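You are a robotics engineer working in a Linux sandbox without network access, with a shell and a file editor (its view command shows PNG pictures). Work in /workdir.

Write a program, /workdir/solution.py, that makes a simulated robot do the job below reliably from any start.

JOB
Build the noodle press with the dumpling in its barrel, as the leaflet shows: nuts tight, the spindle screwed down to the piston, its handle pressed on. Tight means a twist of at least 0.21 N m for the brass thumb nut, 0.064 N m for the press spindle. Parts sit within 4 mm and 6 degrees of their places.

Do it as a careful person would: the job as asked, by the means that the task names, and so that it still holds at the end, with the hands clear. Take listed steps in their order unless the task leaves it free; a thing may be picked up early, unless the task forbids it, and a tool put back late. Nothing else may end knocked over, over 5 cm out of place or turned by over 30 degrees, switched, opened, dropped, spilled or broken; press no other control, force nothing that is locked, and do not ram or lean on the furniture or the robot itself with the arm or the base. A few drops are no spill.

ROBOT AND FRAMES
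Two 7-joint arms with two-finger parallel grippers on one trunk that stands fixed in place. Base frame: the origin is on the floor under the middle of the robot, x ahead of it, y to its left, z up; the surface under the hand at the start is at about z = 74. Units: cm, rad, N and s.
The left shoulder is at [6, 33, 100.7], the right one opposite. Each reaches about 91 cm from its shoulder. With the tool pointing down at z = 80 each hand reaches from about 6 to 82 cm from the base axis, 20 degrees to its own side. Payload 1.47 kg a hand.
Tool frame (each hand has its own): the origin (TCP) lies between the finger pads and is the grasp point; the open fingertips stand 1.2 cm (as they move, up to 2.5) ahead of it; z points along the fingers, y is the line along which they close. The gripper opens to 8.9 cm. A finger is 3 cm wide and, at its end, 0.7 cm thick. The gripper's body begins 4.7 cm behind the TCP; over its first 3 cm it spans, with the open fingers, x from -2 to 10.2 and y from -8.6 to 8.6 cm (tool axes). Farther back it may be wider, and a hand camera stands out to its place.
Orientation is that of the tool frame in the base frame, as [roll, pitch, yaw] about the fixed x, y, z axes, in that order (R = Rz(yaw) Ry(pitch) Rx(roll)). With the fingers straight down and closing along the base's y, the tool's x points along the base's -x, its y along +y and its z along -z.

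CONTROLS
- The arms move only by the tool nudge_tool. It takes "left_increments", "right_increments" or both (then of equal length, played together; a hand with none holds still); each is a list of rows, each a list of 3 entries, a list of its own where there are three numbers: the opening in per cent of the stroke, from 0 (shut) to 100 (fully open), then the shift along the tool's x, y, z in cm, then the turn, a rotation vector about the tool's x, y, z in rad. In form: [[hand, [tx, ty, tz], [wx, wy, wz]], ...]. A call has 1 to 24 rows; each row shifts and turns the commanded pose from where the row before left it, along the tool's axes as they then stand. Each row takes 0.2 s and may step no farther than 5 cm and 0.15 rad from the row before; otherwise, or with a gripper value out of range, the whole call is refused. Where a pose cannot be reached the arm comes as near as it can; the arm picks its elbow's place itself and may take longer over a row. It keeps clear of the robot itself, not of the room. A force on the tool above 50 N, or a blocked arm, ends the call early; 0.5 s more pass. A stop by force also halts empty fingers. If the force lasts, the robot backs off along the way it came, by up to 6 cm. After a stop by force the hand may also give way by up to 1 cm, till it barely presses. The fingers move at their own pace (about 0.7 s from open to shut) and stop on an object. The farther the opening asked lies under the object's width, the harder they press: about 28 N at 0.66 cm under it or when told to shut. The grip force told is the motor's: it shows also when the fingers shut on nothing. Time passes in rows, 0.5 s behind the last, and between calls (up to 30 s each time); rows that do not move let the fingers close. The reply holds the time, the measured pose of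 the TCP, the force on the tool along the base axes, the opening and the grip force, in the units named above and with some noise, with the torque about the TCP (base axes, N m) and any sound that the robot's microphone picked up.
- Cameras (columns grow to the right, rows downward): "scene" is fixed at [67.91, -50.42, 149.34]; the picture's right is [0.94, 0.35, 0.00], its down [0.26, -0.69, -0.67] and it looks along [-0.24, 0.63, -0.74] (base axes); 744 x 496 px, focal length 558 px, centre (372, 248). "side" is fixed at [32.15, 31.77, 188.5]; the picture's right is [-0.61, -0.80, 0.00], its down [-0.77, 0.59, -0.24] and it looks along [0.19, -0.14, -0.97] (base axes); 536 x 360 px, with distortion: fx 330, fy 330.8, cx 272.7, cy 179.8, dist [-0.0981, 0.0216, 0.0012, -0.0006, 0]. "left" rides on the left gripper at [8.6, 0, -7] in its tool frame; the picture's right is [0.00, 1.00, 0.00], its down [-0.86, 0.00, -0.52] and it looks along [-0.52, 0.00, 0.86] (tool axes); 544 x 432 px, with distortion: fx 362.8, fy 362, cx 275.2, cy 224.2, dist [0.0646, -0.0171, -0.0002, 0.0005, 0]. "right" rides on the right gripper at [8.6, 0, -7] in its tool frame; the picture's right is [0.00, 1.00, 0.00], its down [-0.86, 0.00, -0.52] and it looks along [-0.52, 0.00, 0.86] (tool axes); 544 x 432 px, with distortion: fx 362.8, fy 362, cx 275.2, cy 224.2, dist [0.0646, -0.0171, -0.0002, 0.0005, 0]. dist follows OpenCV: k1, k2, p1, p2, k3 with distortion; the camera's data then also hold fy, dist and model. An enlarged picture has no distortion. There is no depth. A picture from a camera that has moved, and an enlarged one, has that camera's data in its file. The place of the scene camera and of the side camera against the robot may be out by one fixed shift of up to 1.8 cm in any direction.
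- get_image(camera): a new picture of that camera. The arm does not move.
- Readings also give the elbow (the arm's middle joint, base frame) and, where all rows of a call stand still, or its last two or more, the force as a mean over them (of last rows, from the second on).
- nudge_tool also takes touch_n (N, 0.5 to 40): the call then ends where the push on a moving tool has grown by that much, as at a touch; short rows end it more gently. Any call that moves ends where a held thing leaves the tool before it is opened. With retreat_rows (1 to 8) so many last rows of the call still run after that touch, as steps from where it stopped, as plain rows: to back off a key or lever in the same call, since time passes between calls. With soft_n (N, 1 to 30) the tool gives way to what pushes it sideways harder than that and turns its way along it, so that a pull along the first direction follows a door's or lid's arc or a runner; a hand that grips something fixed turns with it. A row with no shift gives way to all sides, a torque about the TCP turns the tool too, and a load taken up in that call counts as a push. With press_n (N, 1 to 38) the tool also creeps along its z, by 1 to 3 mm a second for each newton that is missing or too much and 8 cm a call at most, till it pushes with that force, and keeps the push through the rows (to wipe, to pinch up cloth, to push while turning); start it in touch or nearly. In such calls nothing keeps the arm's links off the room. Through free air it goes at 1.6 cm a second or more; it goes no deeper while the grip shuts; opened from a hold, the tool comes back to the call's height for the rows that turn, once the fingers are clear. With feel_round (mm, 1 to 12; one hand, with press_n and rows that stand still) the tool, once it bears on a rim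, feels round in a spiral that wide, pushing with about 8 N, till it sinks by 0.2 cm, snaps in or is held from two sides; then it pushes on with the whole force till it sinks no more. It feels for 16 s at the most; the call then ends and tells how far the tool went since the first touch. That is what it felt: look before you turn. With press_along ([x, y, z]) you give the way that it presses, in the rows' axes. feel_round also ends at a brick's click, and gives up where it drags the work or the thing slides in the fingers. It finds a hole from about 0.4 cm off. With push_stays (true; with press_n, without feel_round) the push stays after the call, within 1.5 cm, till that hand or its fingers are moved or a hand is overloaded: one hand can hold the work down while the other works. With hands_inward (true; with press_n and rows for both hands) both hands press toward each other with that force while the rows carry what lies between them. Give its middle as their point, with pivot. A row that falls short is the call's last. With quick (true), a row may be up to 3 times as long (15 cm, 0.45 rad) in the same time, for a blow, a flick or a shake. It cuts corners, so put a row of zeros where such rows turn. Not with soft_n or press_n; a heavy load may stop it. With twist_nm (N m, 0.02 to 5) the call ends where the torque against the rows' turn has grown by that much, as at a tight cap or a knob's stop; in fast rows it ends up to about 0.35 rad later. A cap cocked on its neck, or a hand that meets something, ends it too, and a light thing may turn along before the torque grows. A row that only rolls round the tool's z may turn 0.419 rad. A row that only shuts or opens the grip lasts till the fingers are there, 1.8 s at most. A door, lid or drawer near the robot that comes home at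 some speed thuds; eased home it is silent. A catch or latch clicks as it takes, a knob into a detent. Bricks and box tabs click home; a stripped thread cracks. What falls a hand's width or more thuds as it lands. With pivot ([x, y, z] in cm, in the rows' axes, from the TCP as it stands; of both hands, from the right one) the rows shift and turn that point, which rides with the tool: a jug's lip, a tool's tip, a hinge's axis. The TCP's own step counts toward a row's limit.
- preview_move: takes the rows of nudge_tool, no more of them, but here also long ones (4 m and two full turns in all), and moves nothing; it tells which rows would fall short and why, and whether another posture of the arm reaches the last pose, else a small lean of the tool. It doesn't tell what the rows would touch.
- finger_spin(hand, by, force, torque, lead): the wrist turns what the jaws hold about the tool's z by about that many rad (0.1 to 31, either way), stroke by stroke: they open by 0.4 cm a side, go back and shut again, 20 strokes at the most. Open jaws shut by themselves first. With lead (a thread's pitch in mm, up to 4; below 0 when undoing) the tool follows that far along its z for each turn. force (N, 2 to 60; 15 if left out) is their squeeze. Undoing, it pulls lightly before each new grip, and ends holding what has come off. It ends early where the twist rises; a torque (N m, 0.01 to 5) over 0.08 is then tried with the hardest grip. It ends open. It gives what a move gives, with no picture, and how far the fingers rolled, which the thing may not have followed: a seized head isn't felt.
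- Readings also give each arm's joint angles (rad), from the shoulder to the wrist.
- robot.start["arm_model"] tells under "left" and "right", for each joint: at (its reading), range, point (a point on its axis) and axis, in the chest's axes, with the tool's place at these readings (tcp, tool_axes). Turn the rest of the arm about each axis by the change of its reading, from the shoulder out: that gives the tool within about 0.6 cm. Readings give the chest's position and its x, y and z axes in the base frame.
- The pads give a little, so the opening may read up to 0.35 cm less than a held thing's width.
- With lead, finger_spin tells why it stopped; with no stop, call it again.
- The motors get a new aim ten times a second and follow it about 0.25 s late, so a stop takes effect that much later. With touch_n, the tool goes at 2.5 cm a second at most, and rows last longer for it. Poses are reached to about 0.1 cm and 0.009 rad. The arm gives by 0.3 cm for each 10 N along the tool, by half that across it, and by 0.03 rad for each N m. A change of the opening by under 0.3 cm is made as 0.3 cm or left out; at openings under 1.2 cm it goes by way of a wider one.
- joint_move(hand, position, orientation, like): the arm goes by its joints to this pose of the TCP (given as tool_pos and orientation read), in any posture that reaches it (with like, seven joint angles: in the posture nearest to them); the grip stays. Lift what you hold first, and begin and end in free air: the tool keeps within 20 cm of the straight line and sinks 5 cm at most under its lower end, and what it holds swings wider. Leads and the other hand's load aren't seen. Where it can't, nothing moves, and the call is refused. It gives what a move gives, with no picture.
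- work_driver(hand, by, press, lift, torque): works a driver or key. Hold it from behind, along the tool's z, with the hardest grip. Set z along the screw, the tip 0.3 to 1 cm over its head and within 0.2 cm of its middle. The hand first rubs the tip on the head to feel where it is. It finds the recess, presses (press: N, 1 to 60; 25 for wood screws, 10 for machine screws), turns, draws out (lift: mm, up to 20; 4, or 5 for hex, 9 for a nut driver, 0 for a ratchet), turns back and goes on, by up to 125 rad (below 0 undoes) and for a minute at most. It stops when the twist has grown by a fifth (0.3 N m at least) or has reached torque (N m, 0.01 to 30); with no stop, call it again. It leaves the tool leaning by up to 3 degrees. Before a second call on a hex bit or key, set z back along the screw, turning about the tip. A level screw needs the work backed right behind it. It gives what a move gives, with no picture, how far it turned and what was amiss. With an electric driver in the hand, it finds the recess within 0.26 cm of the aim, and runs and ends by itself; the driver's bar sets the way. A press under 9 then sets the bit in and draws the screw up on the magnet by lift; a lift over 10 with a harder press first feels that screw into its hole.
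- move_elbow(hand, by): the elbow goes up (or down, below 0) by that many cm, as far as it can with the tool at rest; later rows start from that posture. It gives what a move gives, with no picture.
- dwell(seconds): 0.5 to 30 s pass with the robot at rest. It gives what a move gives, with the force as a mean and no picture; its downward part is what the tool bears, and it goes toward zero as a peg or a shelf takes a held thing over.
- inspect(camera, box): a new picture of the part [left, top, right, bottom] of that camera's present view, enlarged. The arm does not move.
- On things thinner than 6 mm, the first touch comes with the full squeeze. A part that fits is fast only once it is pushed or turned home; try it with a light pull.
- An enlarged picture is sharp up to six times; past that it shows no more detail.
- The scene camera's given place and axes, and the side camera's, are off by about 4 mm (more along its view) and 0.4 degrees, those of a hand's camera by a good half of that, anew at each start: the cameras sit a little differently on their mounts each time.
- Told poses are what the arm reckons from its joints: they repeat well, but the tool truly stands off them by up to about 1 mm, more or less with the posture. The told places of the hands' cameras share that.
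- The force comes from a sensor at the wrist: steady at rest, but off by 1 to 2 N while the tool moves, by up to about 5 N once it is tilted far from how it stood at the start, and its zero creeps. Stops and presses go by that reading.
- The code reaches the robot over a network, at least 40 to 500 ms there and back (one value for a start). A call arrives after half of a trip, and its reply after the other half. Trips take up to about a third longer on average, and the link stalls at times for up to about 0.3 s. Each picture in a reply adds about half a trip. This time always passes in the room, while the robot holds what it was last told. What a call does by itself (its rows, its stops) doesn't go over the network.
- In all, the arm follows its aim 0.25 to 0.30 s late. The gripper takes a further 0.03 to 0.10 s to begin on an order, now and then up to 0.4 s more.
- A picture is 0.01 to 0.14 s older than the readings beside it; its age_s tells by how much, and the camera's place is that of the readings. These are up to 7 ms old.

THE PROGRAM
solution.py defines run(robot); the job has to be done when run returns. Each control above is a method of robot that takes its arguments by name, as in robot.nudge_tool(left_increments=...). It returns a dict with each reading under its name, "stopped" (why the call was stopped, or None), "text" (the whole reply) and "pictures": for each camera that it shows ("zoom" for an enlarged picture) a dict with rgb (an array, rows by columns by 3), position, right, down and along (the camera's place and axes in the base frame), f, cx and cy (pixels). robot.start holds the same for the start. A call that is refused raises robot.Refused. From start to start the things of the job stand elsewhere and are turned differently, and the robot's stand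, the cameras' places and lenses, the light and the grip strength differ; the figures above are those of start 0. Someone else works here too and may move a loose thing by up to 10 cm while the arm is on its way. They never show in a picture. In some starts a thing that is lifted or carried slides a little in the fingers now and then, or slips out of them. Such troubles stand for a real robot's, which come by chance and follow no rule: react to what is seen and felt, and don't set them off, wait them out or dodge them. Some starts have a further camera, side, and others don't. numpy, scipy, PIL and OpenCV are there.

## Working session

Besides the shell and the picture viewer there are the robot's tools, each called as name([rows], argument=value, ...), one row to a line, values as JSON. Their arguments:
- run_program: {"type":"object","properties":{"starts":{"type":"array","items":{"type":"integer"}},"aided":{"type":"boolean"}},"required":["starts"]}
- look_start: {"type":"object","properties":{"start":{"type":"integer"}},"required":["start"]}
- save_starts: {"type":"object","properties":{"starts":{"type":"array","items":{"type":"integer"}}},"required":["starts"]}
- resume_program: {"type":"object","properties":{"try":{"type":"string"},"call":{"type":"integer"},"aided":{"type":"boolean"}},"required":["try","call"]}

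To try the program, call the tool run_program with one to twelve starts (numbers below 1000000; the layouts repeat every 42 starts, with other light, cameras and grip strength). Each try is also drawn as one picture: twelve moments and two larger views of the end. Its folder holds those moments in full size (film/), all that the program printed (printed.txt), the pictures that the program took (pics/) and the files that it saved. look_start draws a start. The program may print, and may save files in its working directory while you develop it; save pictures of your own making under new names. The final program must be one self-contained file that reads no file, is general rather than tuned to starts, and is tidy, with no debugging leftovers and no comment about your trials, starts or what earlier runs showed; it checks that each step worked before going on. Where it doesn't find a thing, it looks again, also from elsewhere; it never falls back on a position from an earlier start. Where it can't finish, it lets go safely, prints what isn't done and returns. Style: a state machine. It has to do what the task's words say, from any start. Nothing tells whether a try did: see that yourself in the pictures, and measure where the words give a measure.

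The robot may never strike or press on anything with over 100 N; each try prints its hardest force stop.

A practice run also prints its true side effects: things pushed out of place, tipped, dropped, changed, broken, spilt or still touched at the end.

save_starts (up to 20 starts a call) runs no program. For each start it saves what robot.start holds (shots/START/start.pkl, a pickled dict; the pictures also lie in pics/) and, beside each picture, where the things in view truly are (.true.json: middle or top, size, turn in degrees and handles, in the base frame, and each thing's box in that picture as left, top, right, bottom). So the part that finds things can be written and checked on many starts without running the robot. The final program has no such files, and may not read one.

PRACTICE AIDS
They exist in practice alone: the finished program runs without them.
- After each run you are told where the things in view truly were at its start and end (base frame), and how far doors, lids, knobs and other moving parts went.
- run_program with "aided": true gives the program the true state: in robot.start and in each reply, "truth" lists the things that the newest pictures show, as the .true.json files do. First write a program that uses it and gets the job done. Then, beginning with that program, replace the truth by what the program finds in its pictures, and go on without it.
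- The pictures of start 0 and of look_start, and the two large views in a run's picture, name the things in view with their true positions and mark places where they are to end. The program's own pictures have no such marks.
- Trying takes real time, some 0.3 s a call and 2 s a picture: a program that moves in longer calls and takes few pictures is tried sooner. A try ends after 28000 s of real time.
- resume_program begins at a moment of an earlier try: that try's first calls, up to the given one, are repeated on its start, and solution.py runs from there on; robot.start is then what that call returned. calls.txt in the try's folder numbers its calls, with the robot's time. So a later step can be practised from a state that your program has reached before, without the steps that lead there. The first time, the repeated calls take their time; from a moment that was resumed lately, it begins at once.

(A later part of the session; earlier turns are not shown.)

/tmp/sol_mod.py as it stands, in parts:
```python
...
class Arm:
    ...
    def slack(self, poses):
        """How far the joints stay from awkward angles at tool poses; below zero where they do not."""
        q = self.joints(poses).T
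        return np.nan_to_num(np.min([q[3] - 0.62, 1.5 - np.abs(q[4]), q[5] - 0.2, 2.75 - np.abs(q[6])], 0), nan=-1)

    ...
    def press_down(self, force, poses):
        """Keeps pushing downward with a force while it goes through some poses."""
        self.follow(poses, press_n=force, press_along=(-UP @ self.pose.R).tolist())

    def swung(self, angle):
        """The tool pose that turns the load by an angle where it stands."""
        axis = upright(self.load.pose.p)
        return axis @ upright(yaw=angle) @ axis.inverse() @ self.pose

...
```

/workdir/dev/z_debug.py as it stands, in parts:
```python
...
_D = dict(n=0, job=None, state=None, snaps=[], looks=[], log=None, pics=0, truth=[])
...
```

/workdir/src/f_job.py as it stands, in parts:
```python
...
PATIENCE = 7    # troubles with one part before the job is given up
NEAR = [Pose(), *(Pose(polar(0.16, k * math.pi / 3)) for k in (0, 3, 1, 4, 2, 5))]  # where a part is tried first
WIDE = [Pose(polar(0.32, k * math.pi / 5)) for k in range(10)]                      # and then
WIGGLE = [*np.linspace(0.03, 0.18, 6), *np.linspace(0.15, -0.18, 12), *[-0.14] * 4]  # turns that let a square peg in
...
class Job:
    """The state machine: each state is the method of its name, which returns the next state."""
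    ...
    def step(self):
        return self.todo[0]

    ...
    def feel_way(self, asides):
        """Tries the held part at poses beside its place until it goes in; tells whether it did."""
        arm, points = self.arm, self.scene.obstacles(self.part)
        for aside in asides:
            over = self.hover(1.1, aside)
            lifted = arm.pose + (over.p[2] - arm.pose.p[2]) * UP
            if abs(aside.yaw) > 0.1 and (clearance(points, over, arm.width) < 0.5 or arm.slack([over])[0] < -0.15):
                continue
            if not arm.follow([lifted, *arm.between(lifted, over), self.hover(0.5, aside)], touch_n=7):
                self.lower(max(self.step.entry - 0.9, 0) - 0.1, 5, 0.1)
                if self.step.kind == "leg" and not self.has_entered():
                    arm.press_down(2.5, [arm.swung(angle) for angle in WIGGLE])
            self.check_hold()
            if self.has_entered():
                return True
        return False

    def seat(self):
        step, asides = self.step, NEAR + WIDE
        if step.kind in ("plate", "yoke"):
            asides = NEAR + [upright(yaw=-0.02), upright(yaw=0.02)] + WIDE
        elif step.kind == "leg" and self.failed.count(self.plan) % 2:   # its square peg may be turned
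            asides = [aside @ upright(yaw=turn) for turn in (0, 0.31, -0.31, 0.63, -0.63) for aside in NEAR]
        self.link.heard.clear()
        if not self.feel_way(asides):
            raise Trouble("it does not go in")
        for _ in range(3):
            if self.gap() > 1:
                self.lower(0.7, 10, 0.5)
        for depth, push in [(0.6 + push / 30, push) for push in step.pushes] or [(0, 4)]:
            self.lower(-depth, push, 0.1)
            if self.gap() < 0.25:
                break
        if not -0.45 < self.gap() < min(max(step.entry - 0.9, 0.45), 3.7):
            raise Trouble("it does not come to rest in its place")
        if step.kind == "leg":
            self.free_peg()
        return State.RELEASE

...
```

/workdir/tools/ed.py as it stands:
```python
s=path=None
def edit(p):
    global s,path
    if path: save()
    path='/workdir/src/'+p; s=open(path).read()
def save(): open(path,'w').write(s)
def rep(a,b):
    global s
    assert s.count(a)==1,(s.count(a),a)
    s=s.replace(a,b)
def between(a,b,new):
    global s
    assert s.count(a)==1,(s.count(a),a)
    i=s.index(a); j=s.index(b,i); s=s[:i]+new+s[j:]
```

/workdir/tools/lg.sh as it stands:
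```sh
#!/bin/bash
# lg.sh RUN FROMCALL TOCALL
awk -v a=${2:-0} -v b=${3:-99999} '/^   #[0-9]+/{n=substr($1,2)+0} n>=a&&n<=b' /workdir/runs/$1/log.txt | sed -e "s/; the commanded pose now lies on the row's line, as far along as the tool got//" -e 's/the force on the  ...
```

run_program(starts=[141,121,134,136], aided=true)

```text
start 141: the program ran to its end; ended at 578 s after 276 calls; force stops 0; side effects: press leg1 is still touched; picture: runs/060_start141/film.png
truly, at the start (base frame, cm): cast iron press foot middle [61.2, 15.1, 75.6], turned -89.0 degrees; catch dish middle [50.6, 36.9, 75.2], turned -90.0 degrees; three-cornered plate middle [51.8, 57.4, 74.8], turned -90.0 degrees; three-armed yoke middle [67.3, 57.5, 75.4], turned -90.0 degrees; press leg middle [72.2, -3.5, 84.4], turned -90.0 degrees; brass sleeve middle [62.7, -3.5, 79.1], turned -90.0 degrees; press leg middle [72.2, -11.0, 84.4], turned -90.0 degrees; brass sleeve middle [62.7, -11.0, 79.1], turned -90.0 degrees; press leg middle [72.2, -18.5, 84.4], turned -90.0 degrees; brass sleeve middle [62.7, -18.5, 79.1], turned -90.0 degrees; holed die cup middle [61.6, 36.0, 75.6], turned -90.0 degrees; press barrel middle [62.7, -28.0, 77.5], turned -90.0 degrees; rice dumpling middle [48.7, -28.0, 76.1], turned -90.0 degrees; press piston middle [54.2, -18.5, 77.0], turned -90.0 degrees; brass thumb nut middle [47.2, -3.5, 75.1], turned -90.0 degrees; brass thumb nut middle [47.2, -11.0, 75.1], turned -90.0 degrees
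truly, at the end (base frame, cm): cast iron press foot middle [61.2, 15.1, 75.6], turned -89.0 degrees; catch dish middle [61.2, 15.2, 76.2], turned -73.0 degrees; three-cornered plate middle [51.8, 57.4, 74.8], turned -90.0 degrees; three-armed yoke middle [67.3, 57.5, 75.4], turned -90.0 degrees; press leg middle [68.4, 15.1, 85.4], turned -90.0 degrees; brass sleeve middle [62.7, -3.5, 79.1], turned -90.0 degrees; press leg middle [55.8, 18.9, 87.0], turned 81.0 degrees; brass sleeve middle [62.7, -11.0, 79.1], turned -90.0 degrees; press leg middle [72.2, -18.5, 84.4], turned -90.0 degrees; brass sleeve middle [62.7, -18.5, 79.1], turned -90.0 degrees; holed die cup middle [61.6, 36.0, 75.6], turned -90.0 degrees; press barrel middle [62.7, -28.0, 77.5], turned -90.0 degrees; rice dumpling middle [48.7, -28.0, 76.1], turned -90.0 degrees; press piston middle [54.2, -18.5, 77.0], turned -90.0 degrees; brass thumb nut middle [47.2, -3.5, 75.1], turned -90.0 degrees; brass thumb nut middle [47.2, -11.0, 75.1], turned -90.0 degrees
0 yaw 0.12 off 0.20 ok calls 80+6 t 14 gap -0.00 foot ([61.2, 15.1], -89.0) leg ([57.5, 21.4, 85.5], 29.0, 1)
     lifted ([57.5, 21.4, 88.1], 29.0, 0) lean 30 turn 0.29
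1 yaw 0.30 off 0.10 it does not go in calls 88+52 t 158 gap 1.67 foot ([61.2, 15.1], -89.0) leg ([57.5, 21.7, 87.2], 0.0, 2)
2 yaw -0.70 off 0.10 ok calls 141+21 t 64 gap -0.01 foot ([61.2, 15.1], -89.0) leg ([57.5, 21.4, 85.5], 30.0, 1)
     lifted ([57.6, 21.4, 88.3], 31.0, 0) lean 30 turn 0.6
3 yaw 0.00 off 0.45 ok calls 165+8 t 19 gap 0.00 foot ([61.2, 15.1], -89.0) leg ([57.6, 21.1, 85.5], 30.0, 1)
     lifted ([57.6, 21.2, 88.1], 30.0, 1) lean 30 turn 0.65
4 yaw -0.15 off 0.35 ok calls 175+12 t 32 gap -0.04 foot ([61.2, 15.1], -89.0) leg ([57.5, 21.3, 85.5], 30.0, 0)
     lifted ([57.6, 21.3, 88.3], 30.0, 0) lean 30 turn 0.71
5 yaw -0.50 off 0.15 it does not go in calls 190+52 t 61 gap 1.60 foot ([61.2, 15.1], -89.0) leg ([57.2, 20.6, 87.0], 70.0, 4)
6 yaw -0.00 off 0.50 ok calls 244+29 t 40 gap -0.04 foot ([61.2, 15.1], -89.0) leg ([56.0, 19.0, 85.4], 81.0, 4)
the right hand fell short: None
clock 577.6 calls 276 left to do 16

start 121: the program ran to its end; ended at 770 s after 280 calls; force stops 0; side effects: press leg1 is still touched; picture: runs/060_start121/film.png
truly, at the start (base frame, cm): cast iron press foot middle [56.2, 30.0, 75.6], turned -90.0 degrees; catch dish middle [45.7, 50.0, 75.2], turned -90.0 degrees; three-cornered plate middle [47.0, 70.5, 74.8], turned -90.0 degrees; three-armed yoke middle [62.5, 70.5, 75.4], turned -90.0 degrees; press leg middle [66.8, 11.9, 84.4], turned -90.0 degrees; brass sleeve middle [57.3, 11.8, 79.1], turned -90.0 degrees; press leg middle [66.9, 4.4, 84.4], turned -90.0 degrees; brass sleeve middle [57.4, 4.3, 79.1], turned -90.0 degrees; press leg middle [66.9, -3.1, 84.4], turned -90.0 degrees; brass sleeve middle [57.4, -3.2, 79.1], turned -90.0 degrees; holed die cup middle [56.7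, 49.0, 75.6], turned -90.0 degrees; press barrel middle [57.5, -12.7, 77.5], turned -90.0 degrees; rice dumpling middle [43.5, -12.8, 76.1], turned -90.0 degrees; press piston middle [48.9, -3.2, 77.0], turned -90.0 degrees; brass thumb nut middle [41.8, 11.7, 75.1], turned -90.0 degrees; brass thumb nut middle [41.9, 4.2, 75.1], turned -90.0 degrees
truly, at the end (base frame, cm): cast iron press foot middle [56.2, 30.0, 75.6], turned -90.0 degrees; catch dish middle [56.5, 29.7, 76.4], turned -77.0 degrees; three-cornered plate middle [47.0, 70.5, 74.8], turned -90.0 degrees; three-armed yoke middle [62.5, 70.5, 75.4], turned -90.0 degrees; press leg middle [63.4, 30.0, 85.4], turned -1.0 degrees; brass sleeve middle [57.3, 11.8, 79.1], turned -90.0 degrees; press leg middle [52.2, 35.1, 88.2], turned -94.0 degrees; brass sleeve middle [57.4, 4.3, 79.1], turned -90.0 degrees; press leg middle [66.9, -3.1, 84.4], turned -90.0 degrees; brass sleeve middle [57.4, -3.2, 79.1], turned -90.0 degrees; holed die cup middle [56.7, 49.0, 75.6], turned -90.0 degrees; press barrel middle [57.5, -12.7, 77.5], turned -90.0 degrees; rice dumpling middle [43.5, -12.8, 76.1], turned -90.0 degrees; press piston middle [48.9, -3.2, 77.0], turned -90.0 degrees; brass thumb nut middle [41.8, 11.7, 75.1], turned -90.0 degrees; brass thumb nut middle [41.9, 4.2, 75.1], turned -90.0 degrees
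0 yaw -0.12 off 0.20 ok calls 79+9 t 26 gap -0.06 foot ([56.2, 30.0], -90.0) leg ([52.5, 36.2, 85.5], -61.0, 0)
     lifted ([52.5, 36.2, 88.0], -61.0, 1) lean 15 turn -0.57
1 yaw 0.30 off 0.10 it does not go in calls 90+52 t 164 gap 1.87 foot ([56.2, 30.0], -90.0) leg ([52.6, 36.4, 87.1], -99.0, 2)
2 yaw 0.70 off 0.10 it does not go in calls 143+52 t 159 gap 1.78 foot ([56.2, 30.0], -90.0) leg ([52.4, 36.2, 87.1], -139.0, 3)
3 yaw 0.00 off 0.45 it does not go in calls 196+52 t 161 gap 1.68 foot ([56.2, 30.0], -90.0) leg ([52.0, 36.5, 87.2], -139.0, 5)
4 yaw -0.15 off 0.35 ok calls 249+15 t 44 gap -0.02 foot ([56.2, 30.0], -90.0) leg ([51.4, 35.8, 85.5], -128.0, 7)
     lifted ([51.4, 35.9, 88.1], -128.0, 7) lean 15 turn -1.52
5 yaw -0.50 off 0.15 ok calls 266+5 t 11 gap 0.02 foot ([56.2, 30.0], -90.0) leg ([51.7, 35.2, 85.5], -96.0, 7)
     lifted ([51.7, 35.2, 88.1], -96.0, 7) lean 15 turn -0.95
6 yaw -0.00 off 0.50 ok calls 273+5 t 10 gap 0.04 foot ([56.2, 30.0], -90.0) leg ([52.1, 35.1, 85.5], -94.0, 6)
     lifted ([52.2, 35.1, 88.2], -94.0, 6) lean 15 turn -0.91
clock 769.5 calls 280 left to do 16

start 134: the program ran to its end; ended at 1277 s after 414 calls; force stops 0; side effects: press leg1 is still touched; picture: runs/060_start134/film.png
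truly, at the start (base frame, cm): cast iron press foot middle [56.2, 15.0, 75.6], turned -90.0 degrees; catch dish middle [44.2, 37.3, 75.2], turned -89.0 degrees; three-cornered plate middle [45.2, 57.8, 74.8], turned -89.0 degrees; three-armed yoke middle [60.7, 58.0, 75.4], turned -89.0 degrees; press leg middle [67.2, -3.5, 84.4], turned -90.0 degrees; brass sleeve middle [57.7, -3.5, 79.1], turned -90.0 degrees; press leg middle [67.2, -11.0, 84.4], turned -90.0 degrees; brass sleeve middle [57.7, -11.0, 79.1], turned -90.0 degrees; press leg middle [67.2, -18.5, 84.4], turned -90.0 degrees; brass sleeve middle [57.7, -18.5, 79.1], turned -90.0 degrees; holed die cup middle [55.2, 36.5, 75.6], turned -89.0 degrees; press barrel middle [57.7, -28.0, 77.5], turned -90.0 degrees; rice dumpling middle [43.7, -28.0, 76.1], turned -90.0 degrees; press piston middle [49.2, -18.5, 77.0], turned -90.0 degrees; brass thumb nut middle [42.2, -3.5, 75.1], turned -90.0 degrees; brass thumb nut middle [42.2, -11.0, 75.1], turned -90.0 degrees
truly, at the end (base frame, cm): cast iron press foot middle [56.2, 15.0, 75.6], turned -90.0 degrees; catch dish middle [56.2, 14.9, 76.2], turned 136.0 degrees; three-cornered plate middle [45.2, 57.8, 74.8], turned -89.0 degrees; three-armed yoke middle [60.7, 58.0, 75.4], turned -89.0 degrees; press leg middle [63.4, 15.0, 85.4], turned -91.0 degrees; brass sleeve middle [57.7, -3.5, 79.1], turned -90.0 degrees; press leg middle [51.9, 21.6, 88.6], turned 63.0 degrees; brass sleeve middle [57.7, -11.0, 79.1], turned -90.0 degrees; press leg middle [67.2, -18.5, 84.4], turned -90.0 degrees; brass sleeve middle [57.7, -18.5, 79.1], turned -90.0 degrees; holed die cup middle [55.2, 36.5, 75.6], turned -89.0 degrees; press barrel middle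 [57.7, -28.0, 77.5], turned -90.0 degrees; rice dumpling middle [43.7, -28.0, 76.1], turned -90.0 degrees; press piston middle [49.2, -18.5, 77.0], turned -90.0 degrees; brass thumb nut middle [42.2, -3.5, 75.1], turned -90.0 degrees; brass thumb nut middle [42.2, -11.0, 75.1], turned -90.0 degrees
  (call 35, GRASP)
dish: it is not in the fingers
  (call 78, ALIGN)
leg: the left hand fell short: stopped in row 11 (left hand): the force on the tool changed by as much as was asked; the commanded pose now lies on the row's line, as far along as the tool got
0 yaw 0.12 off 0.20 ok calls 108+6 t 16 gap 0.09 foot ([56.2, 15.0], -90.0) leg ([52.7, 21.3, 85.5], 29.0, 1)
     lifted ([52.7, 21.4, 88.1], 30.0, 1) lean 15 turn -0.04
1 yaw -0.30 off 0.10 it does not go in calls 116+52 t 175 gap 1.66 foot ([56.2, 15.0], -90.0) leg ([52.8, 21.6, 87.2], 41.0, 1)
2 yaw 0.70 off 0.10 it does not go in calls 169+52 t 177 gap 1.58 foot ([56.2, 15.0], -90.0) leg ([52.6, 21.5, 87.1], 1.0, 2)
3 yaw 0.00 off 0.45 it does not go in calls 222+52 t 176 gap 1.57 foot ([56.2, 15.0], -90.0) leg ([53.0, 21.3, 87.2], 1.0, 0)
4 yaw -0.15 off 0.35 ok calls 275+31 t 105 gap -0.13 foot ([56.2, 15.0], -90.0) leg ([52.5, 21.3, 85.5], 29.0, 1)
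     lifted ([52.5, 21.3, 88.1], 30.0, 1) lean 15 turn -0.39
5 yaw -0.50 off 0.15 it does not go in calls 308+52 t 176 gap 1.64 foot ([56.2, 15.0], -90.0) leg ([52.4, 21.4, 87.1], 56.0, 4)
6 yaw 0.00 off 0.50 it does not go in calls 361+52 t 176 gap 1.62 foot ([56.2, 15.0], -90.0) leg ([51.9, 21.5, 87.2], 63.0, 4)
clock 1276.8 calls 414 left to do 16

start 136: the program ran to its end; ended at 853 s after 326 calls; force stops 0; side effects: press leg1 is still touched; picture: runs/060_start136/film.png
truly, at the start (base frame, cm): cast iron press foot middle [50.3, 25.0, 75.6], turned -93.0 degrees; catch dish middle [41.3, 46.2, 75.2], turned -89.0 degrees; three-cornered plate middle [42.2, 66.7, 74.8], turned -89.0 degrees; three-armed yoke middle [57.7, 67.0, 75.4], turned -89.0 degrees; press leg middle [62.2, 6.5, 84.4], turned -90.0 degrees; brass sleeve middle [52.7, 6.5, 79.1], turned -90.0 degrees; press leg middle [62.2, -1.0, 84.4], turned -90.0 degrees; brass sleeve middle [52.7, -1.0, 79.1], turned -90.0 degrees; press leg middle [62.2, -8.5, 84.4], turned -90.0 degrees; brass sleeve middle [52.7, -8.5, 79.1], turned -90.0 degrees; holed die cup middle [52.3, 45.4, 75.6], turned -89.0 degrees; press barrel middle [52.7, -18.0, 77.5], turned -90.0 degrees; rice dumpling middle [38.7, -18.0, 76.1], turned -90.0 degrees; press piston middle [44.2, -8.5, 77.0], turned -90.0 degrees; brass thumb nut middle [37.2, 6.5, 75.1], turned -90.0 degrees; brass thumb nut middle [37.2, -1.0, 75.1], turned -90.0 degrees
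truly, at the end (base frame, cm): cast iron press foot middle [50.3, 25.0, 75.6], turned -93.0 degrees; catch dish middle [50.3, 25.0, 76.2], turned -76.0 degrees; three-cornered plate middle [42.2, 66.7, 74.8], turned -89.0 degrees; three-armed yoke middle [57.7, 67.0, 75.4], turned -89.0 degrees; press leg middle [57.5, 24.6, 85.4], turned -4.0 degrees; brass sleeve middle [52.7, 6.5, 79.1], turned -90.0 degrees; press leg middle [46.6, 31.3, 88.5], turned -98.0 degrees; brass sleeve middle [52.7, -1.0, 79.1], turned -90.0 degrees; press leg middle [62.2, -8.5, 84.4], turned -90.0 degrees; brass sleeve middle [52.7, -8.5, 79.1], turned -90.0 degrees; holed die cup middle [52.3, 45.4, 75.6], turned -89.0 degrees; press barrel middle [52.7, -18.0, 77.5], turned -90.0 degrees; rice dumpling middle [38.7, -18.0, 76.1], turned -90.0 degrees; press piston middle [44.2, -8.5, 77.0], turned -90.0 degrees; brass thumb nut middle [37.2, 6.5, 75.1], turned -90.0 degrees; brass thumb nut middle [37.2, -1.0, 75.1], turned -90.0 degrees
0 yaw -0.12 off 0.20 ok calls 81+7 t 15 gap -0.02 foot ([50.3, 25.0], -93.0) leg ([47.1, 31.4, 85.5], -65.0, 1)
     lifted ([47.0, 31.2, 88.0], -65.0, 0) lean 0 turn -0.51
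1 yaw 0.30 off 0.10 it does not go in calls 90+52 t 154 gap 1.64 foot ([50.3, 25.0], -93.0) leg ([47.1, 31.7, 87.1], -95.0, 1)
2 yaw -0.70 off 0.10 ok calls 143+16 t 44 gap -0.07 foot ([50.3, 25.0], -93.0) leg ([47.0, 31.4, 85.5], -64.0, 1)
     lifted ([46.9, 31.3, 88.0], -63.0, 1) lean 0 turn -0.21
3 yaw -0.00 off 0.45 ok calls 161+45 t 130 gap -0.02 foot ([50.3, 25.0], -93.0) leg ([47.0, 31.5, 85.5], -64.0, 0)
     lifted ([46.9, 31.5, 88.1], -64.0, 1) lean 0 turn -0.3
4 yaw -0.15 off 0.35 ok calls 208+9 t 23 gap 0.01 foot ([50.3, 25.0], -93.0) leg ([47.0, 31.4, 85.5], -64.0, 1)
     lifted ([47.1, 31.3, 88.3], -64.0, 1) lean 0 turn -0.24
5 yaw 0.50 off 0.15 it does not go in calls 220+52 t 155 gap 1.59 foot ([50.3, 25.0], -93.0) leg ([46.9, 31.6, 87.1], -98.0, 2)
6 yaw 0.00 off 0.50 it does not go in calls 273+52 t 155 gap 1.52 foot ([50.3, 25.0], -93.0) leg ([46.7, 31.3, 87.1], -98.0, 5)
clock 852.6 calls 326 left to do 16
```

```bash
cd /workdir && bash tools/lg.sh 060_start121 249 280 | cut -c1-200; bash tools/lg.sh 060_start121 76 90 | cut -c1-200
```

```text
 #249 [698.6] L nudge 1 p[52.04 37.03 95.08] f[-0.1 -0.4 -1.6] t[0.05 -0.02 0.02] w0.77 g27.4 q[-0.08 2.04 -1.97] 
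EXP 4 yaw -0.15 off [0.35 -0.01 0.] call 249
 #250 [700.5] L nudge 5 {touch_n: 7} p[51.56 36.36 94.26] f[0.1 -0.3 -1.6] t[0.03 0. 0.02] w0.77 g27.8 q[-0.07 2.16 -1.7] 
 #251 [703.2] L nudge 16 {touch_n: 5} p[51.62 36.47 93.73] f[0.3 -0.3 0.] t[0.02 0. 0.01] w0.77 g27.3 q[-0.07 2.17 -1.7] stopped in row 10 : TOUCH
 #252 [708.4] L nudge 22 {press_n: 2.5} p[51.56 36.59 93.74] f[-0.1 -0.1 0.3] t[0.01 0.01 0.02] w0.77 g28.0 q[-0.08 2.13 -1.84] 
 #253 [710.3] L nudge 4 {touch_n: 7} p[51.45 36.54 94.09] f[0.1 -0.3 -1.6] t[0.03 0. 0.02] w0.77 g28.7 q[-0.08 2.17 -1.71] 
 #254 [712.9] L nudge 14 {touch_n: 5} p[51.52 36.67 93.72] f[0.3 -0.2 0.] t[-0.03 -0.03 0.02] w0.77 g27.6 q[-0.08 2.17 -1.72] stopped in row 9 : TOUCH
 #255 [718.0] L nudge 22 {press_n: 2.5} p[51.51 36.74 93.71] f[0.2 -0.2 0.1] t[0.03 -0.03 0.02] w0.77 g27.7 q[-0.08 2.13 -1.84] 
 #256 [719.9] L nudge 4 {touch_n: 7} p[51.68 36.3 94.16] f[0.1 -0.1 -1.7] t[0. 0. 0.02] w0.77 g28.1 q[-0.07 2.15 -1.7] 
 #257 [722.5] L nudge 15 {touch_n: 5} p[51.72 36.39 93.69] f[0.2 -0.4 0.4] t[-0.02 0.01 0.01] w0.77 g27.9 q[-0.08 2.16 -1.71] stopped in row 10 : TOUCH
 #258 [727.7] L nudge 22 {press_n: 2.5} p[51.68 36.5 93.71] f[0.4 0.2 0.3] t[0.08 -0.06 0.02] w0.77 g28.2 q[-0.08 2.12 -1.84] 
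 #259 [729.6] L nudge 4 {touch_n: 7} p[51.42 36.4 94.12] f[0.2 -0.2 -1.6] t[0.02 0. 0.01] w0.77 g27.8 q[-0.08 2.16 -1.7] 
 #260 [732.3] L nudge 14 {touch_n: 5} p[51.48 36.48 93.69] f[0. -0.3 0.2] t[-0.02 0. 0.02] w0.77 g27.8 q[-0.08 2.17 -1.71] stopped in row 10 : TOUCH
 #261 [737.4] L nudge 22 {press_n: 2.5} p[51.41 36.59 92.99] f[0. -0.5 -1.3] t[0.04 0.03 0.01] w0.77 g27.7 q[-0.08 2.14 -1.85] 
 #262 [740.7] L nudge 17 {touch_n: 4} p[51.38 36.65 92.02] f[-0.5 -0.7 0.] t[-0.09 0.1 0.01] w0.77 g28.2 q[-0.08 2.15 -1.86] stopped in row 12 : TOUCH
 #263 [742.7] L nudge 6 p[51.41 36.56 92.02] f[-1.4 -1. 3.3] t[-0.11 0.21 0.] w0.77 g28.4 q[-0.08 2.17 -1.81] 
 #265 [744.6] L nudge 4 p[51.41 36.61 94.66] f[0.3 -0.3 -1.6] t[0.04 0.02 0.] w0.77 g28.0 q[-0.08 2.13 -1.79] 
EXP 5 yaw -0.50 off [0.12 0.1 0.] call 266
 #267 [747.0] L nudge 6 {touch_n: 7} p[51.34 35.85 94.19] f[0.3 -0.2 -1.5] t[0.03 0.04 0.01] w0.77 g28.3 q[-0.05 2.27 -1.28] 
 #268 [750.8] L nudge 15 {touch_n: 5} p[51.28 35.89 92.77] f[0.2 -0.2 -1.5] t[0.03 0.03 0.01] w0.77 g27.7 q[-0.05 2.3 -1.3] 
 #269 [753.7] L nudge 15 {touch_n: 4} p[51.25 35.9 92.01] f[0.4 -0.3 -0.3] t[0.01 -0.04 0.02] w0.77 g27.6 q[-0.05 2.31 -1.31] stopped in row 11 : TOUCH
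 #270 [755.7] L nudge 6 p[51.3 35.86 92.04] f[-0.4 -0.2 3.5] t[-0.01 0.05 0.02] w0.77 g27.7 q[-0.04 2.32 -1.25] 
 #272 [757.6] L nudge 4 p[51.31 35.87 94.65] f[0.2 -0.2 -1.8] t[0.02 0.02 0.01] w0.77 g27.8 q[-0.05 2.28 -1.23] 
EXP 6 yaw -0.00 off [-0.48 0.13 0.] call 273
 #274 [759.3] L nudge 3 {touch_n: 7} p[51.77 35.66 94.13] f[0.1 0. -1.6] t[0. 0.01 0.02] w0.77 g27.7 q[-0.04 2.27 -1.23] 
 #275 [762.9] L nudge 14 {touch_n: 5} p[51.74 35.73 92.8] f[-0.2 -0.2 -0.5] t[0.04 0.05 0.01] w0.77 g28.0 q[-0.04 2.29 -1.24] 
 #276 [765.6] L nudge 15 {touch_n: 4} p[51.74 35.69 92.09] f[0.2 -0.1 0.5] t[-0.04 0.01 0.] w0.77 g27.9 q[-0.04 2.3 -1.25] stopped in row 10 : TOUCH
 #277 [767.6] L nudge 6 p[51.72 35.67 92.08] f[-0.3 -0.5 2.3] t[-0.01 0.06 0.02] w0.77 g27.9 q[-0.04 2.31 -1.22] 
 #279 [769.5] L nudge 4 p[51.73 35.66 94.71] f[0.1 -0.3 -1.8] t[0.03 0.01 0.02] w0.77 g27.4 q[-0.04 2.27 -1.19] 
 #76 [177.8] L nudge 12 p[50.83 33.78 99.31] f[0.2 -0.1 -1.8] t[-0.02 0.01 0.] w0.8 g27.9 q[0.13 2.29 -0.73] 
 TRUE press leg [51.1, 33.6, 92.7] -60.0 0 [82.7, 102.7]
 track leg d[-0.06 -0.1 -0.03] r[-0.24 -0.25 -0.01] -> [51.03 33.56 82.73] yaw 30.1 like 0.65
 track foot+ d[0.02 -0. -0.] r[0. 0. 0.22] -> [56.19 29.97 74.] yaw 0.2 like 0.64
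 #78 [183.7] L nudge 22 {touch_n: 7} p[52.53 36.4 94.64] f[-0.1 -0.1 -1.8] t[-0.02 -0.03 0.] w0.8 g28.1 q[0.09 2.31 -0.81] 
 TRUE press leg [52.7, 36.3, 88.1] -60.0 0 [78.1, 98.0]
 track leg d[-0.05 0.08 -0.03] r[0.03 -0.13 0.] -> [52.68 36.27 78.04] yaw 30.0 like 0.59
EXP 0 yaw -0.12 off [0.18 0.09 0.] call 79
 #80 [185.5] L nudge 3 {touch_n: 7} p[52.16 36.27 94.36] f[-0.1 -0.1 -1.9] t[-0.01 -0.03 0.01] w0.8 g27.6 q[0.11 2.34 -0.66] 
 #81 [188.6] L nudge 16 {touch_n: 5} p[52.21 36.3 93.73] f[0.4 0. -0.3] t[0. -0.08 0.01] w0.8 g27.6 q[0.11 2.35 -0.66] stopped in row 11 : TOUCH
 #82 [193.7] L nudge 22 {press_n: 2.5} p[52.2 36.29 93.73] f[0. -0.1 2.3] t[-0.04 -0.02 0.] w0.8 g27.9 q[0.08 2.33 -0.84] 
 #83 [195.6] L nudge 4 {touch_n: 7} p[52.12 36.42 94.21] f[0. 0.1 -1.8] t[-0.03 -0.02 0.01] w0.8 g27.8 q[0.1 2.35 -0.68] 
 #84 [199.0] L nudge 15 {touch_n: 5} p[52.25 36.38 93.48] f[0.6 0.3 -0.1] t[0.03 -0.11 -0.01] w0.8 g28.0 q[0.1 2.36 -0.67] stopped in row 13 : TOUCH
 #85 [204.2] L nudge 22 {press_n: 2.5} p[52.2 36.44 92.77] f[0.3 0. -1.6] t[0. -0.02 0.] w0.8 g27.7 q[0.07 2.34 -0.85] 
 #86 [207.2] L nudge 15 {touch_n: 4} p[52.23 36.41 92.05] f[0.5 0.6 -0.1] t[0.04 -0.08 0.] w0.8 g28.0 q[0.07 2.36 -0.85] stopped in row 12 : TOUCH
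 #87 [209.2] L nudge 6 p[52.27 36.37 92.04] f[1. 0.4 2.4] t[0.08 -0.13 0.03] w0.8 g27.9 q[0.08 2.36 -0.81] 
 #89 [211.2] L nudge 4 p[52.22 36.39 94.62] f[0.2 -0.1 -1.6] t[-0.01 0.01 0.] w0.8 g27.9 q[0.07 2.32 -0.79] 
EXP 1 yaw 0.30 off [-0.05 0.09 0.] call 90
```

```bash
cd /workdir && bash tools/lg.sh 060_start141 190 276 | grep -v 'nudge 3 ' | cut -c1-200
```

```text
 #191 [473.8] R nudge 6 {touch_n: 7} p[57.57 20.67 94.27] f[0.3 -0.1 -1.5] t[0.02 0.05 0.02] w0.82 g27.5 q[0.76 0.38 -1.25] 
 #192 [476.5] R nudge 15 {touch_n: 5} p[57.67 20.78 93.7] f[0.4 0.1 0.7] t[0.05 0.04 0.03] w0.82 g28.3 q[0.68 0.43 -1.27] stopped in row 11 : TOUCH
 #193 [477.3] R nudge 22 {press_n: 2.5} p[57.63 20.7 93.69] f[0.8 0.6 0.] t[0.14 -0.07 0.01] w0.82 g27.5 q[0.68 0.45 -1.28] right hand out of reach, approached as far as the arm can: row 1 (row 1: the
 #195 [479.9] R nudge 10 {touch_n: 5} p[57.66 20.69 93.68] f[0.4 0.2 1.] t[0.02 0.03 0.03] w0.82 g28.0 q[0.69 0.49 -1.28] stopped in row 6 : TOUCH
 #196 [480.7] R nudge 22 {press_n: 2.5} p[57.62 20.64 93.71] f[0.9 0.2 0.3] t[0.1 0.02 0.03] w0.82 g28.0 q[0.69 0.48 -1.29] right hand out of reach, approached as far as the arm can: row 1 (row 1: the
 #198 [483.3] R nudge 10 {touch_n: 5} p[57.64 20.61 93.7] f[0.7 0. 0.8] t[0.04 0.08 0.04] w0.82 g28.0 q[0.69 0.48 -1.29] stopped in row 6 : TOUCH
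 #199 [484.1] R nudge 22 {press_n: 2.5} p[57.59 20.57 93.7] f[0.4 0.3 -0.2] t[0.04 -0.01 0.02] w0.82 g27.9 q[0.69 0.44 -1.31] right hand out of reach, approached as far as the arm can: row 1 (row 1: t
 #201 [486.5] R nudge 10 {touch_n: 5} p[57.54 20.6 93.69] f[1. 1.6 -0.6] t[0.08 0.02 0.05] w0.82 g28.3 q[0.68 0.46 -1.31] stopped in row 5 : TOUCH
 #202 [487.3] R nudge 22 {press_n: 2.5} p[57.53 20.5 93.72] f[1.3 1. 0.1] t[0.13 -0.1 0.03] w0.82 g27.6 q[0.69 0.45 -1.32] right hand out of reach, approached as far as the arm can: row 1 (row 1: the 
 #204 [489.8] R nudge 10 {touch_n: 5} p[57.55 20.55 93.69] f[0.5 0.2 0.8] t[0.05 0.02 0.03] w0.82 g28.0 q[0.68 0.46 -1.32] stopped in row 6 : TOUCH
 #205 [490.8] R nudge 22 {press_n: 2.5} p[57.52 20.48 93.71] f[1.3 0.9 -0.4] t[0.18 -0.09 0.02] w0.82 g27.9 q[0.69 0.46 -1.33] right hand out of reach, approached as far as the arm can: row 1 (row 1: 
 #207 [493.3] R nudge 11 {touch_n: 5} p[57.51 20.43 93.67] f[0.9 0.7 0.4] t[0.06 -0.04 0.03] w0.82 g27.7 q[0.68 0.51 -1.33] stopped in row 6 : TOUCH
 #208 [494.1] R nudge 22 {press_n: 2.5} p[57.44 20.43 93.74] f[1.2 1.2 0.1] t[0.19 -0.06 0.03] w0.82 g27.7 q[0.67 0.41 -1.34] right hand out of reach, approached as far as the arm can: row 1 (row 1: t
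 #210 [496.7] R nudge 10 {touch_n: 5} p[57.49 20.44 93.7] f[0.3 0.5 0.7] t[0.08 0.09 0.04] w0.82 g27.7 q[0.66 0.46 -1.35] stopped in row 6 : TOUCH
 #211 [497.5] R nudge 22 {press_n: 2.5} p[57.43 20.38 93.7] f[1.2 0.8 -0.4] t[0.15 -0.04 0.03] w0.82 g28.0 q[0.67 0.5 -1.36] right hand out of reach, approached as far as the arm can: row 1 (row 1: th
 #213 [500.1] R nudge 10 {touch_n: 5} p[57.46 20.43 93.7] f[0.5 -0.1 0.4] t[0.04 0. 0.02] w0.82 g27.6 q[0.66 0.45 -1.36] stopped in row 5 : TOUCH
 #214 [500.9] R nudge 22 {press_n: 2.5} p[57.42 20.38 93.7] f[0.7 0.4 0.2] t[0.06 -0.03 0.02] w0.82 g27.8 q[0.66 0.44 -1.37] right hand out of reach, approached as far as the arm can: row 1 (row 1: th
 #216 [503.5] R nudge 10 {touch_n: 5} p[57.42 20.35 93.68] f[0.5 0.9 1.1] t[0.07 0.01 0.03] w0.82 g28.5 q[0.66 0.47 -1.37] stopped in row 6 : TOUCH
 #217 [504.3] R nudge 22 {press_n: 2.5} p[57.37 20.31 93.71] f[1.3 1.1 -0.4] t[0.17 -0.11 0.02] w0.82 g28.1 q[0.66 0.44 -1.38] right hand out of reach, approached as far as the arm can: row 1 (row 1: 
 #219 [507.1] R nudge 11 {touch_n: 5} p[57.39 20.26 93.67] f[0.9 1.1 0.7] t[0.16 -0.09 0.02] w0.82 g27.5 q[0.62 0.47 -1.39] stopped in row 7 : TOUCH
 #220 [507.9] R nudge 22 {press_n: 2.5} p[57.36 20.22 93.69] f[1.3 1.5 -0.2] t[0.14 -0.14 0.03] w0.82 g27.7 q[0.61 0.44 -1.4] right hand out of reach, approached as far as the arm can: row 1 (row 1: t
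 #221 [508.7] R nudge 4 {touch_n: 7} p[57.38 20.24 93.67] f[0.5 0.4 -0.3] t[0.06 -0.02 0.03] w0.82 g28.5 q[0.61 0.44 -1.4] right hand out of reach, approached as far as the arm can: row 1 (row 1: the 
 #222 [510.5] R nudge 10 {touch_n: 5} p[57.4 20.24 93.67] f[0.1 0.3 0.4] t[0.06 0.03 0.03] w0.82 g27.9 q[0.62 0.45 -1.4] stopped in row 6 : TOUCH
 #223 [511.3] R nudge 22 {press_n: 2.5} p[57.38 20.18 93.68] f[1. 0.8 -0.3] t[0.14 -0.05 0.03] w0.82 g27.8 q[0.62 0.49 -1.41] right hand out of reach, approached as far as the arm can: row 1 (row 1: t
 #224 [512.0] R nudge 4 {touch_n: 7} p[57.38 20.21 93.68] f[0.6 0.2 0.] t[0.06 0.02 0.04] w0.82 g27.2 q[0.62 0.46 -1.41] right hand out of reach, approached as far as the arm can: row 1 (row 1: the ar
 #225 [513.9] R nudge 10 {touch_n: 5} p[57.42 20.2 93.68] f[0.4 0.2 0.2] t[0.07 0.05 0.03] w0.82 g27.9 q[0.62 0.44 -1.41] stopped in row 6 : TOUCH
 #226 [514.7] R nudge 22 {press_n: 2.5} p[57.4 20.16 93.68] f[0.6 0.4 0.1] t[0.06 -0.02 0.02] w0.82 g27.9 q[0.62 0.44 -1.42] right hand out of reach, approached as far as the arm can: row 1 (row 1: th
 #227 [515.6] R nudge 4 {touch_n: 7} p[57.34 20.09 93.76] f[0.5 0.3 -0.9] t[0.03 -0.03 0.02] w0.82 g27.8 q[0.62 0.42 -1.42] right hand out of reach, approached as far as the arm can: row 1 (row 1: the
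 #228 [517.5] R nudge 10 {touch_n: 5} p[57.41 20.11 93.66] f[0.2 0.2 0.6] t[0.02 0.01 0.02] w0.82 g28.5 q[0.61 0.5 -1.42] stopped in row 6 : TOUCH
 #229 [518.4] R nudge 22 {press_n: 2.5} p[57.33 19.99 93.71] f[0.1 1. 0.4] t[0.23 0.04 0.02] w0.82 g28.3 q[0.61 0.42 -1.44] right hand out of reach, approached as far as the arm can: row 1 (row 1: the
 #230 [519.1] R nudge 4 {touch_n: 7} p[57.34 20.01 93.68] f[0.1 0.3 -0.2] t[0.06 0. 0.01] w0.82 g27.9 q[0.61 0.42 -1.44] right hand out of reach, approached as far as the arm can: row 1 (row 1: the ar
 #231 [521.0] R nudge 10 {touch_n: 5} p[57.36 20.02 93.67] f[0.1 0.6 0.3] t[0.04 0.04 0.04] w0.82 g27.7 q[0.61 0.45 -1.44] stopped in row 7 : TOUCH
 #232 [521.8] R nudge 22 {press_n: 2.5} p[57.33 19.95 93.67] f[1. 1. 0.1] t[0.11 -0.06 0.03] w0.82 g28.1 q[0.61 0.47 -1.45] right hand out of reach, approached as far as the arm can: row 1 (row 1: the
 #233 [522.6] R nudge 4 {touch_n: 7} p[57.34 19.97 93.67] f[0.1 0.2 -0.1] t[0.03 0.02 0.03] w0.82 g28.0 q[0.61 0.45 -1.45] right hand out of reach, approached as far as the arm can: row 1 (row 1: the 
 #234 [524.4] R nudge 10 {touch_n: 5} p[57.37 19.97 93.67] f[0.1 0.1 0.9] t[0.03 0.02 0.02] w0.82 g28.1 q[0.62 0.47 -1.45] stopped in row 6 : TOUCH
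 #235 [525.3] R nudge 22 {press_n: 2.5} p[57.34 19.93 93.66] f[0.7 0.7 -0.3] t[0.13 0. 0.03] w0.82 g28.5 q[0.62 0.47 -1.46] right hand out of reach, approached as far as the arm can: row 1 (row 1: the
 #236 [526.0] R nudge 4 {touch_n: 7} p[57.34 19.85 93.73] f[0.5 0.3 -0.8] t[-0.01 0.01 0.04] w0.82 g28.3 q[0.61 0.48 -1.46] right hand out of reach, approached as far as the arm can: row 1 (row 1: the
 #237 [528.1] R nudge 10 {touch_n: 5} p[57.33 19.82 93.66] f[0.5 0.3 0.8] t[0.01 0.03 0.04] w0.82 g27.9 q[0.62 0.54 -1.46] stopped in row 7 : TOUCH
 #238 [528.9] R nudge 22 {press_n: 2.5} p[57.28 19.79 93.72] f[0.7 0.8 0.7] t[0.21 -0.04 0.01] w0.82 g27.5 q[0.61 0.43 -1.47] right hand out of reach, approached as far as the arm can: row 1 (row 1: t
 #239 [529.6] R nudge 4 {touch_n: 7} p[57.31 19.82 93.69] f[0.6 0.4 -0.2] t[0.07 0.03 0.03] w0.82 g27.6 q[0.61 0.43 -1.47] right hand out of reach, approached as far as the arm can: row 1 (row 1: the 
 #240 [531.5] R nudge 10 {touch_n: 5} p[57.28 19.77 93.64] f[0.2 0. 0.8] t[0.04 0.03 0.02] w0.82 g27.8 q[0.61 0.54 -1.48] stopped in row 6 : TOUCH
 #241 [532.3] R nudge 22 {press_n: 2.5} p[57.29 19.75 93.64] f[0.8 0.8 0.4] t[0.09 -0.05 0.04] w0.82 g28.2 q[0.61 0.45 -1.48] right hand out of reach, approached as far as the arm can: row 1 (row 1: t
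 #243 [533.1] R nudge 1 p[57.28 19.73 93.71] f[0.7 0.5 -0.3] t[0.05 -0.03 0.03] w0.82 g28.4 q[0.61 0.38 -1.48] right hand out of reach, approached as far as the arm can: row 1 (row 1: the arm is stret
 #244 [534.3] R nudge 2 p[57.11 19.66 95.08] f[0.4 -0.1 -1.7] t[0.02 0.06 0.04] w0.82 g28.1 q[0.59 0.41 -1.48] 
EXP 6 yaw -0.00 off [-0.32 0.39 0.] call 244
 #245 [535.3] R nudge 4 {touch_n: 7} p[57.1 19.61 94.87] f[0.3 0.2 -1.6] t[-0.02 0.03 0.03] w0.82 g28.1 q[0.59 0.36 -1.48] right hand out of reach, approached as far as the arm can: row 2 (row 2: the 
 #246 [539.2] R nudge 22 {touch_n: 5} p[57.06 19.54 93.78] f[0.4 0.1 0.7] t[0. 0.01 0.03] w0.82 g28.1 q[0.61 0.6 -1.49] stopped in row 17 : TOUCH
 #247 [540.0] R nudge 22 {press_n: 2.5} p[57.04 19.45 93.77] f[0.6 0.1 -0.2] t[-0.02 -0.01 0.03] w0.82 g27.9 q[0.6 0.49 -1.51] right hand out of reach, approached as far as the arm can: row 1 (row 1: 
 #248 [540.7] R nudge 5 {touch_n: 7} p[57. 19.42 94.14] f[0.4 -0.2 -1.5] t[0.02 0.04 0.02] w0.82 g27.9 q[0.6 0.45 -1.51] right hand out of reach, approached as far as the arm can: row 1 (row 1: the ar
 #249 [543.0] R nudge 14 {touch_n: 5} p[56.94 19.4 93.78] f[0.3 0.1 0.7] t[0.03 0.01 0.03] w0.82 g27.8 q[0.6 0.52 -1.51] stopped in row 9 : TOUCH
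 #250 [543.8] R nudge 22 {press_n: 2.5} p[56.97 19.36 93.79] f[0.7 0. 0.3] t[0.02 -0.01 0.03] w0.82 g28.1 q[0.6 0.45 -1.53] right hand out of reach, approached as far as the arm can: row 1 (row 1: the
 #251 [544.6] R nudge 5 {touch_n: 7} p[56.86 19.29 93.77] f[0.5 -0.2 -1.4] t[0.03 0.05 0.03] w0.82 g27.3 q[0.6 0.44 -1.52] right hand out of reach, approached as far as the arm can: row 1 (row 1: the 
 #252 [546.5] R nudge 11 {touch_n: 5} p[56.87 19.28 93.76] f[0.3 -0.3 0.1] t[0.08 0.01 0.] w0.82 g28.1 q[0.6 0.49 -1.53] stopped in row 6 : TOUCH
 #253 [547.3] R nudge 22 {press_n: 2.5} p[56.8 19.21 93.78] f[0.5 0.5 -0.1] t[0.05 0.01 0.04] w0.82 g27.6 q[0.6 0.49 -1.54] right hand out of reach, approached as far as the arm can: row 1 (row 1: the
 #254 [548.0] R nudge 5 {touch_n: 7} p[56.72 19.15 93.79] f[0.3 0.2 -1.5] t[-0.03 0.04 0.03] w0.82 g27.9 q[0.59 0.43 -1.54] right hand out of reach, approached as far as the arm can: row 1 (row 1: the
 #255 [550.0] R nudge 11 {touch_n: 5} p[56.74 19.15 93.78] f[0.2 0.1 0.3] t[0.07 0.03 0.02] w0.82 g28.3 q[0.6 0.53 -1.54] stopped in row 7 : TOUCH
 #256 [550.8] R nudge 22 {press_n: 2.5} p[56.71 19.06 93.79] f[0.5 0. 0.] t[-0.02 0.02 0.03] w0.82 g27.6 q[0.6 0.47 -1.55] right hand out of reach, approached as far as the arm can: row 1 (row 1: the 
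 #257 [551.6] R nudge 5 {touch_n: 7} p[56.62 19. 93.89] f[0.2 0.2 -1.8] t[-0.01 0.04 0.03] w0.82 g27.8 q[0.6 0.46 -1.55] right hand out of reach, approached as far as the arm can: row 1 (row 1: the ar
 #258 [553.8] R nudge 12 {touch_n: 5} p[56.62 18.97 93.78] f[0.4 0.2 0.4] t[0.03 0.03 0.04] w0.82 g28.1 q[0.6 0.52 -1.55] stopped in row 8 : TOUCH
 #259 [554.5] R nudge 22 {press_n: 2.5} p[56.56 18.89 93.78] f[0.6 0.3 0.1] t[0.02 0.01 0.05] w0.82 g27.4 q[0.6 0.46 -1.57] right hand out of reach, approached as far as the arm can: row 1 (row 1: the
 #260 [555.3] R nudge 5 {touch_n: 7} p[56.48 18.82 93.88] f[-0.2 0. -1.7] t[0. -0.01 0.01] w0.82 g27.7 q[0.6 0.48 -1.56] right hand out of reach, approached as far as the arm can: row 1 (row 1: the ar
 #261 [557.5] R nudge 12 {touch_n: 5} p[56.47 18.8 93.77] f[0.5 -0.1 0.3] t[0.07 0.08 0.04] w0.82 g27.6 q[0.61 0.52 -1.57] stopped in row 8 : TOUCH
 #262 [558.3] R nudge 22 {press_n: 2.5} p[56.4 18.73 93.75] f[0.3 0. 0.1] t[-0.03 0.04 0.03] w0.82 g27.6 q[0.6 0.46 -1.58] right hand out of reach, approached as far as the arm can: row 1 (row 1: the 
 #263 [559.2] R nudge 5 {touch_n: 7} p[56.31 18.69 94.11] f[0.3 -0.2 -1.6] t[0.04 0.03 0.02] w0.82 g28.0 q[0.61 0.41 -1.58] right hand out of reach, approached as far as the arm can: row 1 (row 1: the
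 #264 [561.7] R nudge 14 {touch_n: 5} p[56.33 18.59 93.73] f[0.3 0.2 0.4] t[0.03 0.09 0.05] w0.82 g27.8 q[0.61 0.53 -1.58] stopped in row 10 : TOUCH
 #265 [562.5] R nudge 22 {press_n: 2.5} p[56.3 18.54 93.73] f[0.6 0.1 0.3] t[0.06 -0.03 0.03] w0.82 g27.6 q[0.61 0.52 -1.59] right hand out of reach, approached as far as the arm can: row 1 (row 1: th
 #266 [563.2] R nudge 5 {touch_n: 7} p[56.26 18.5 94.1] f[0.4 0.2 -1.6] t[-0.03 0.07 0.05] w0.82 g27.7 q[0.6 0.38 -1.59] right hand out of reach, approached as far as the arm can: row 1 (row 1: the ar
 #267 [565.7] R nudge 14 {touch_n: 5} p[56.23 18.5 93.72] f[0. 0.1 0.4] t[0.03 0.05 0.04] w0.82 g28.0 q[0.61 0.54 -1.59] stopped in row 9 : TOUCH
 #268 [566.5] R nudge 22 {press_n: 2.5} p[56.18 18.44 93.73] f[0.4 -0.1 0.] t[-0.05 0.02 0.03] w0.82 g27.8 q[0.6 0.48 -1.61] right hand out of reach, approached as far as the arm can: row 1 (row 1: th
 #269 [567.3] R nudge 5 {touch_n: 7} p[56.07 18.35 93.97] f[0.4 0.1 -1.6] t[-0.01 0.05 0.04] w0.82 g28.2 q[0.61 0.47 -1.6] right hand out of reach, approached as far as the arm can: row 1 (row 1: the 
 #270 [570.5] R nudge 13 {touch_n: 5} p[56.09 18.29 92.69] f[0.1 -0.2 -1.3] t[0.01 0.01 0.02] w0.82 g28.0 q[0.61 0.61 -1.61] 
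 #271 [573.4] R nudge 14 {touch_n: 4} p[56.05 18.29 92.03] f[0.4 -0.1 0.6] t[0. 0.04 0.06] w0.82 g27.5 q[0.61 0.65 -1.62] stopped in row 12 : TOUCH
 #272 [574.4] R nudge 6 p[56.06 18.18 92.] f[0.5 -0.2 2.9] t[0.06 -0.01 0.03] w0.82 g28.1 q[0.6 0.4 -1.66] right hand out of reach, approached as far as the arm can: row 2 (row 2: the arm is stretched
 #274 [575.6] R nudge 4 p[55.93 18.07 92.47] f[0.2 0.1 -1.5] t[-0.02 0.02 0.03] w0.82 g28.1 q[0.6 0.42 -1.66] right hand out of reach, approached as far as the arm can: row 2 (row 2: the arm is stretc
 #276 [577.6] R nudge 2 p[55.81 18.08 93.62] f[0.1 0. -1.4] t[0. 0. 0.02] w0.82 g27.8 q[0.59 0.36 -1.65] right hand out of reach, approached as far as the arm can: row 1 (row 1: the arm is stretched; 
```

```bash
cd /workdir && cat > /tmp/e.py <<'EOF'
from ed import *
edit('f_job.py')
rep("for k in (0, 3, 1, 4, 2, 5))]","for k in (0, 2, 4, 1, 3, 5))]")
rep("arm.slack([over])[0] < -0.15):","arm.slack([over])[0] < 0):")
rep('''                    arm.press_down(2.5, [arm.swung(angle) for angle in WIGGLE])
''','''                    poses = [arm.swung(angle) for angle in WIGGLE]
                    arm.press_down(2.5, list(itertools.compress(poses, arm.slack(poses) > -0.1)))
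''')
rep("for turn in (0, 0.31, -0.31, 0.63, -0.63) for aside in NEAR]","for aside in NEAR[:4] for turn in (0.39, 0.78, -0.78, -0.39)]")
save()
EOF
PYTHONPATH=tools python3 /tmp/e.py; awk 'length>120' src/*.py
cat > dev/x12.py <<'EOF'

_seat0 = Job.seat
def _seat(job):
    if job.step.kind == 'leg' and _D.get('bent') != len(job.todo):
        _D['bent'] = len(job.todo)
        rng = np.random.default_rng(int(job.link.reply['clock'] * 1000))
        err = rng.choice([-1, 1]) * {17: 0.3, 16: 0.5, 15: 0.72}[len(job.todo)]
        job.plan.put = replace(job.plan.put, facing=job.plan.put.facing + err); print('yaw error', err, 'call', _D['n'])
    return _seat0(job)
Job.seat = _seat
EOF
python3 tools/build.py stop=CHOOSE:14 exp=dev/x12.py max=12
```

```text
1984 lines
```

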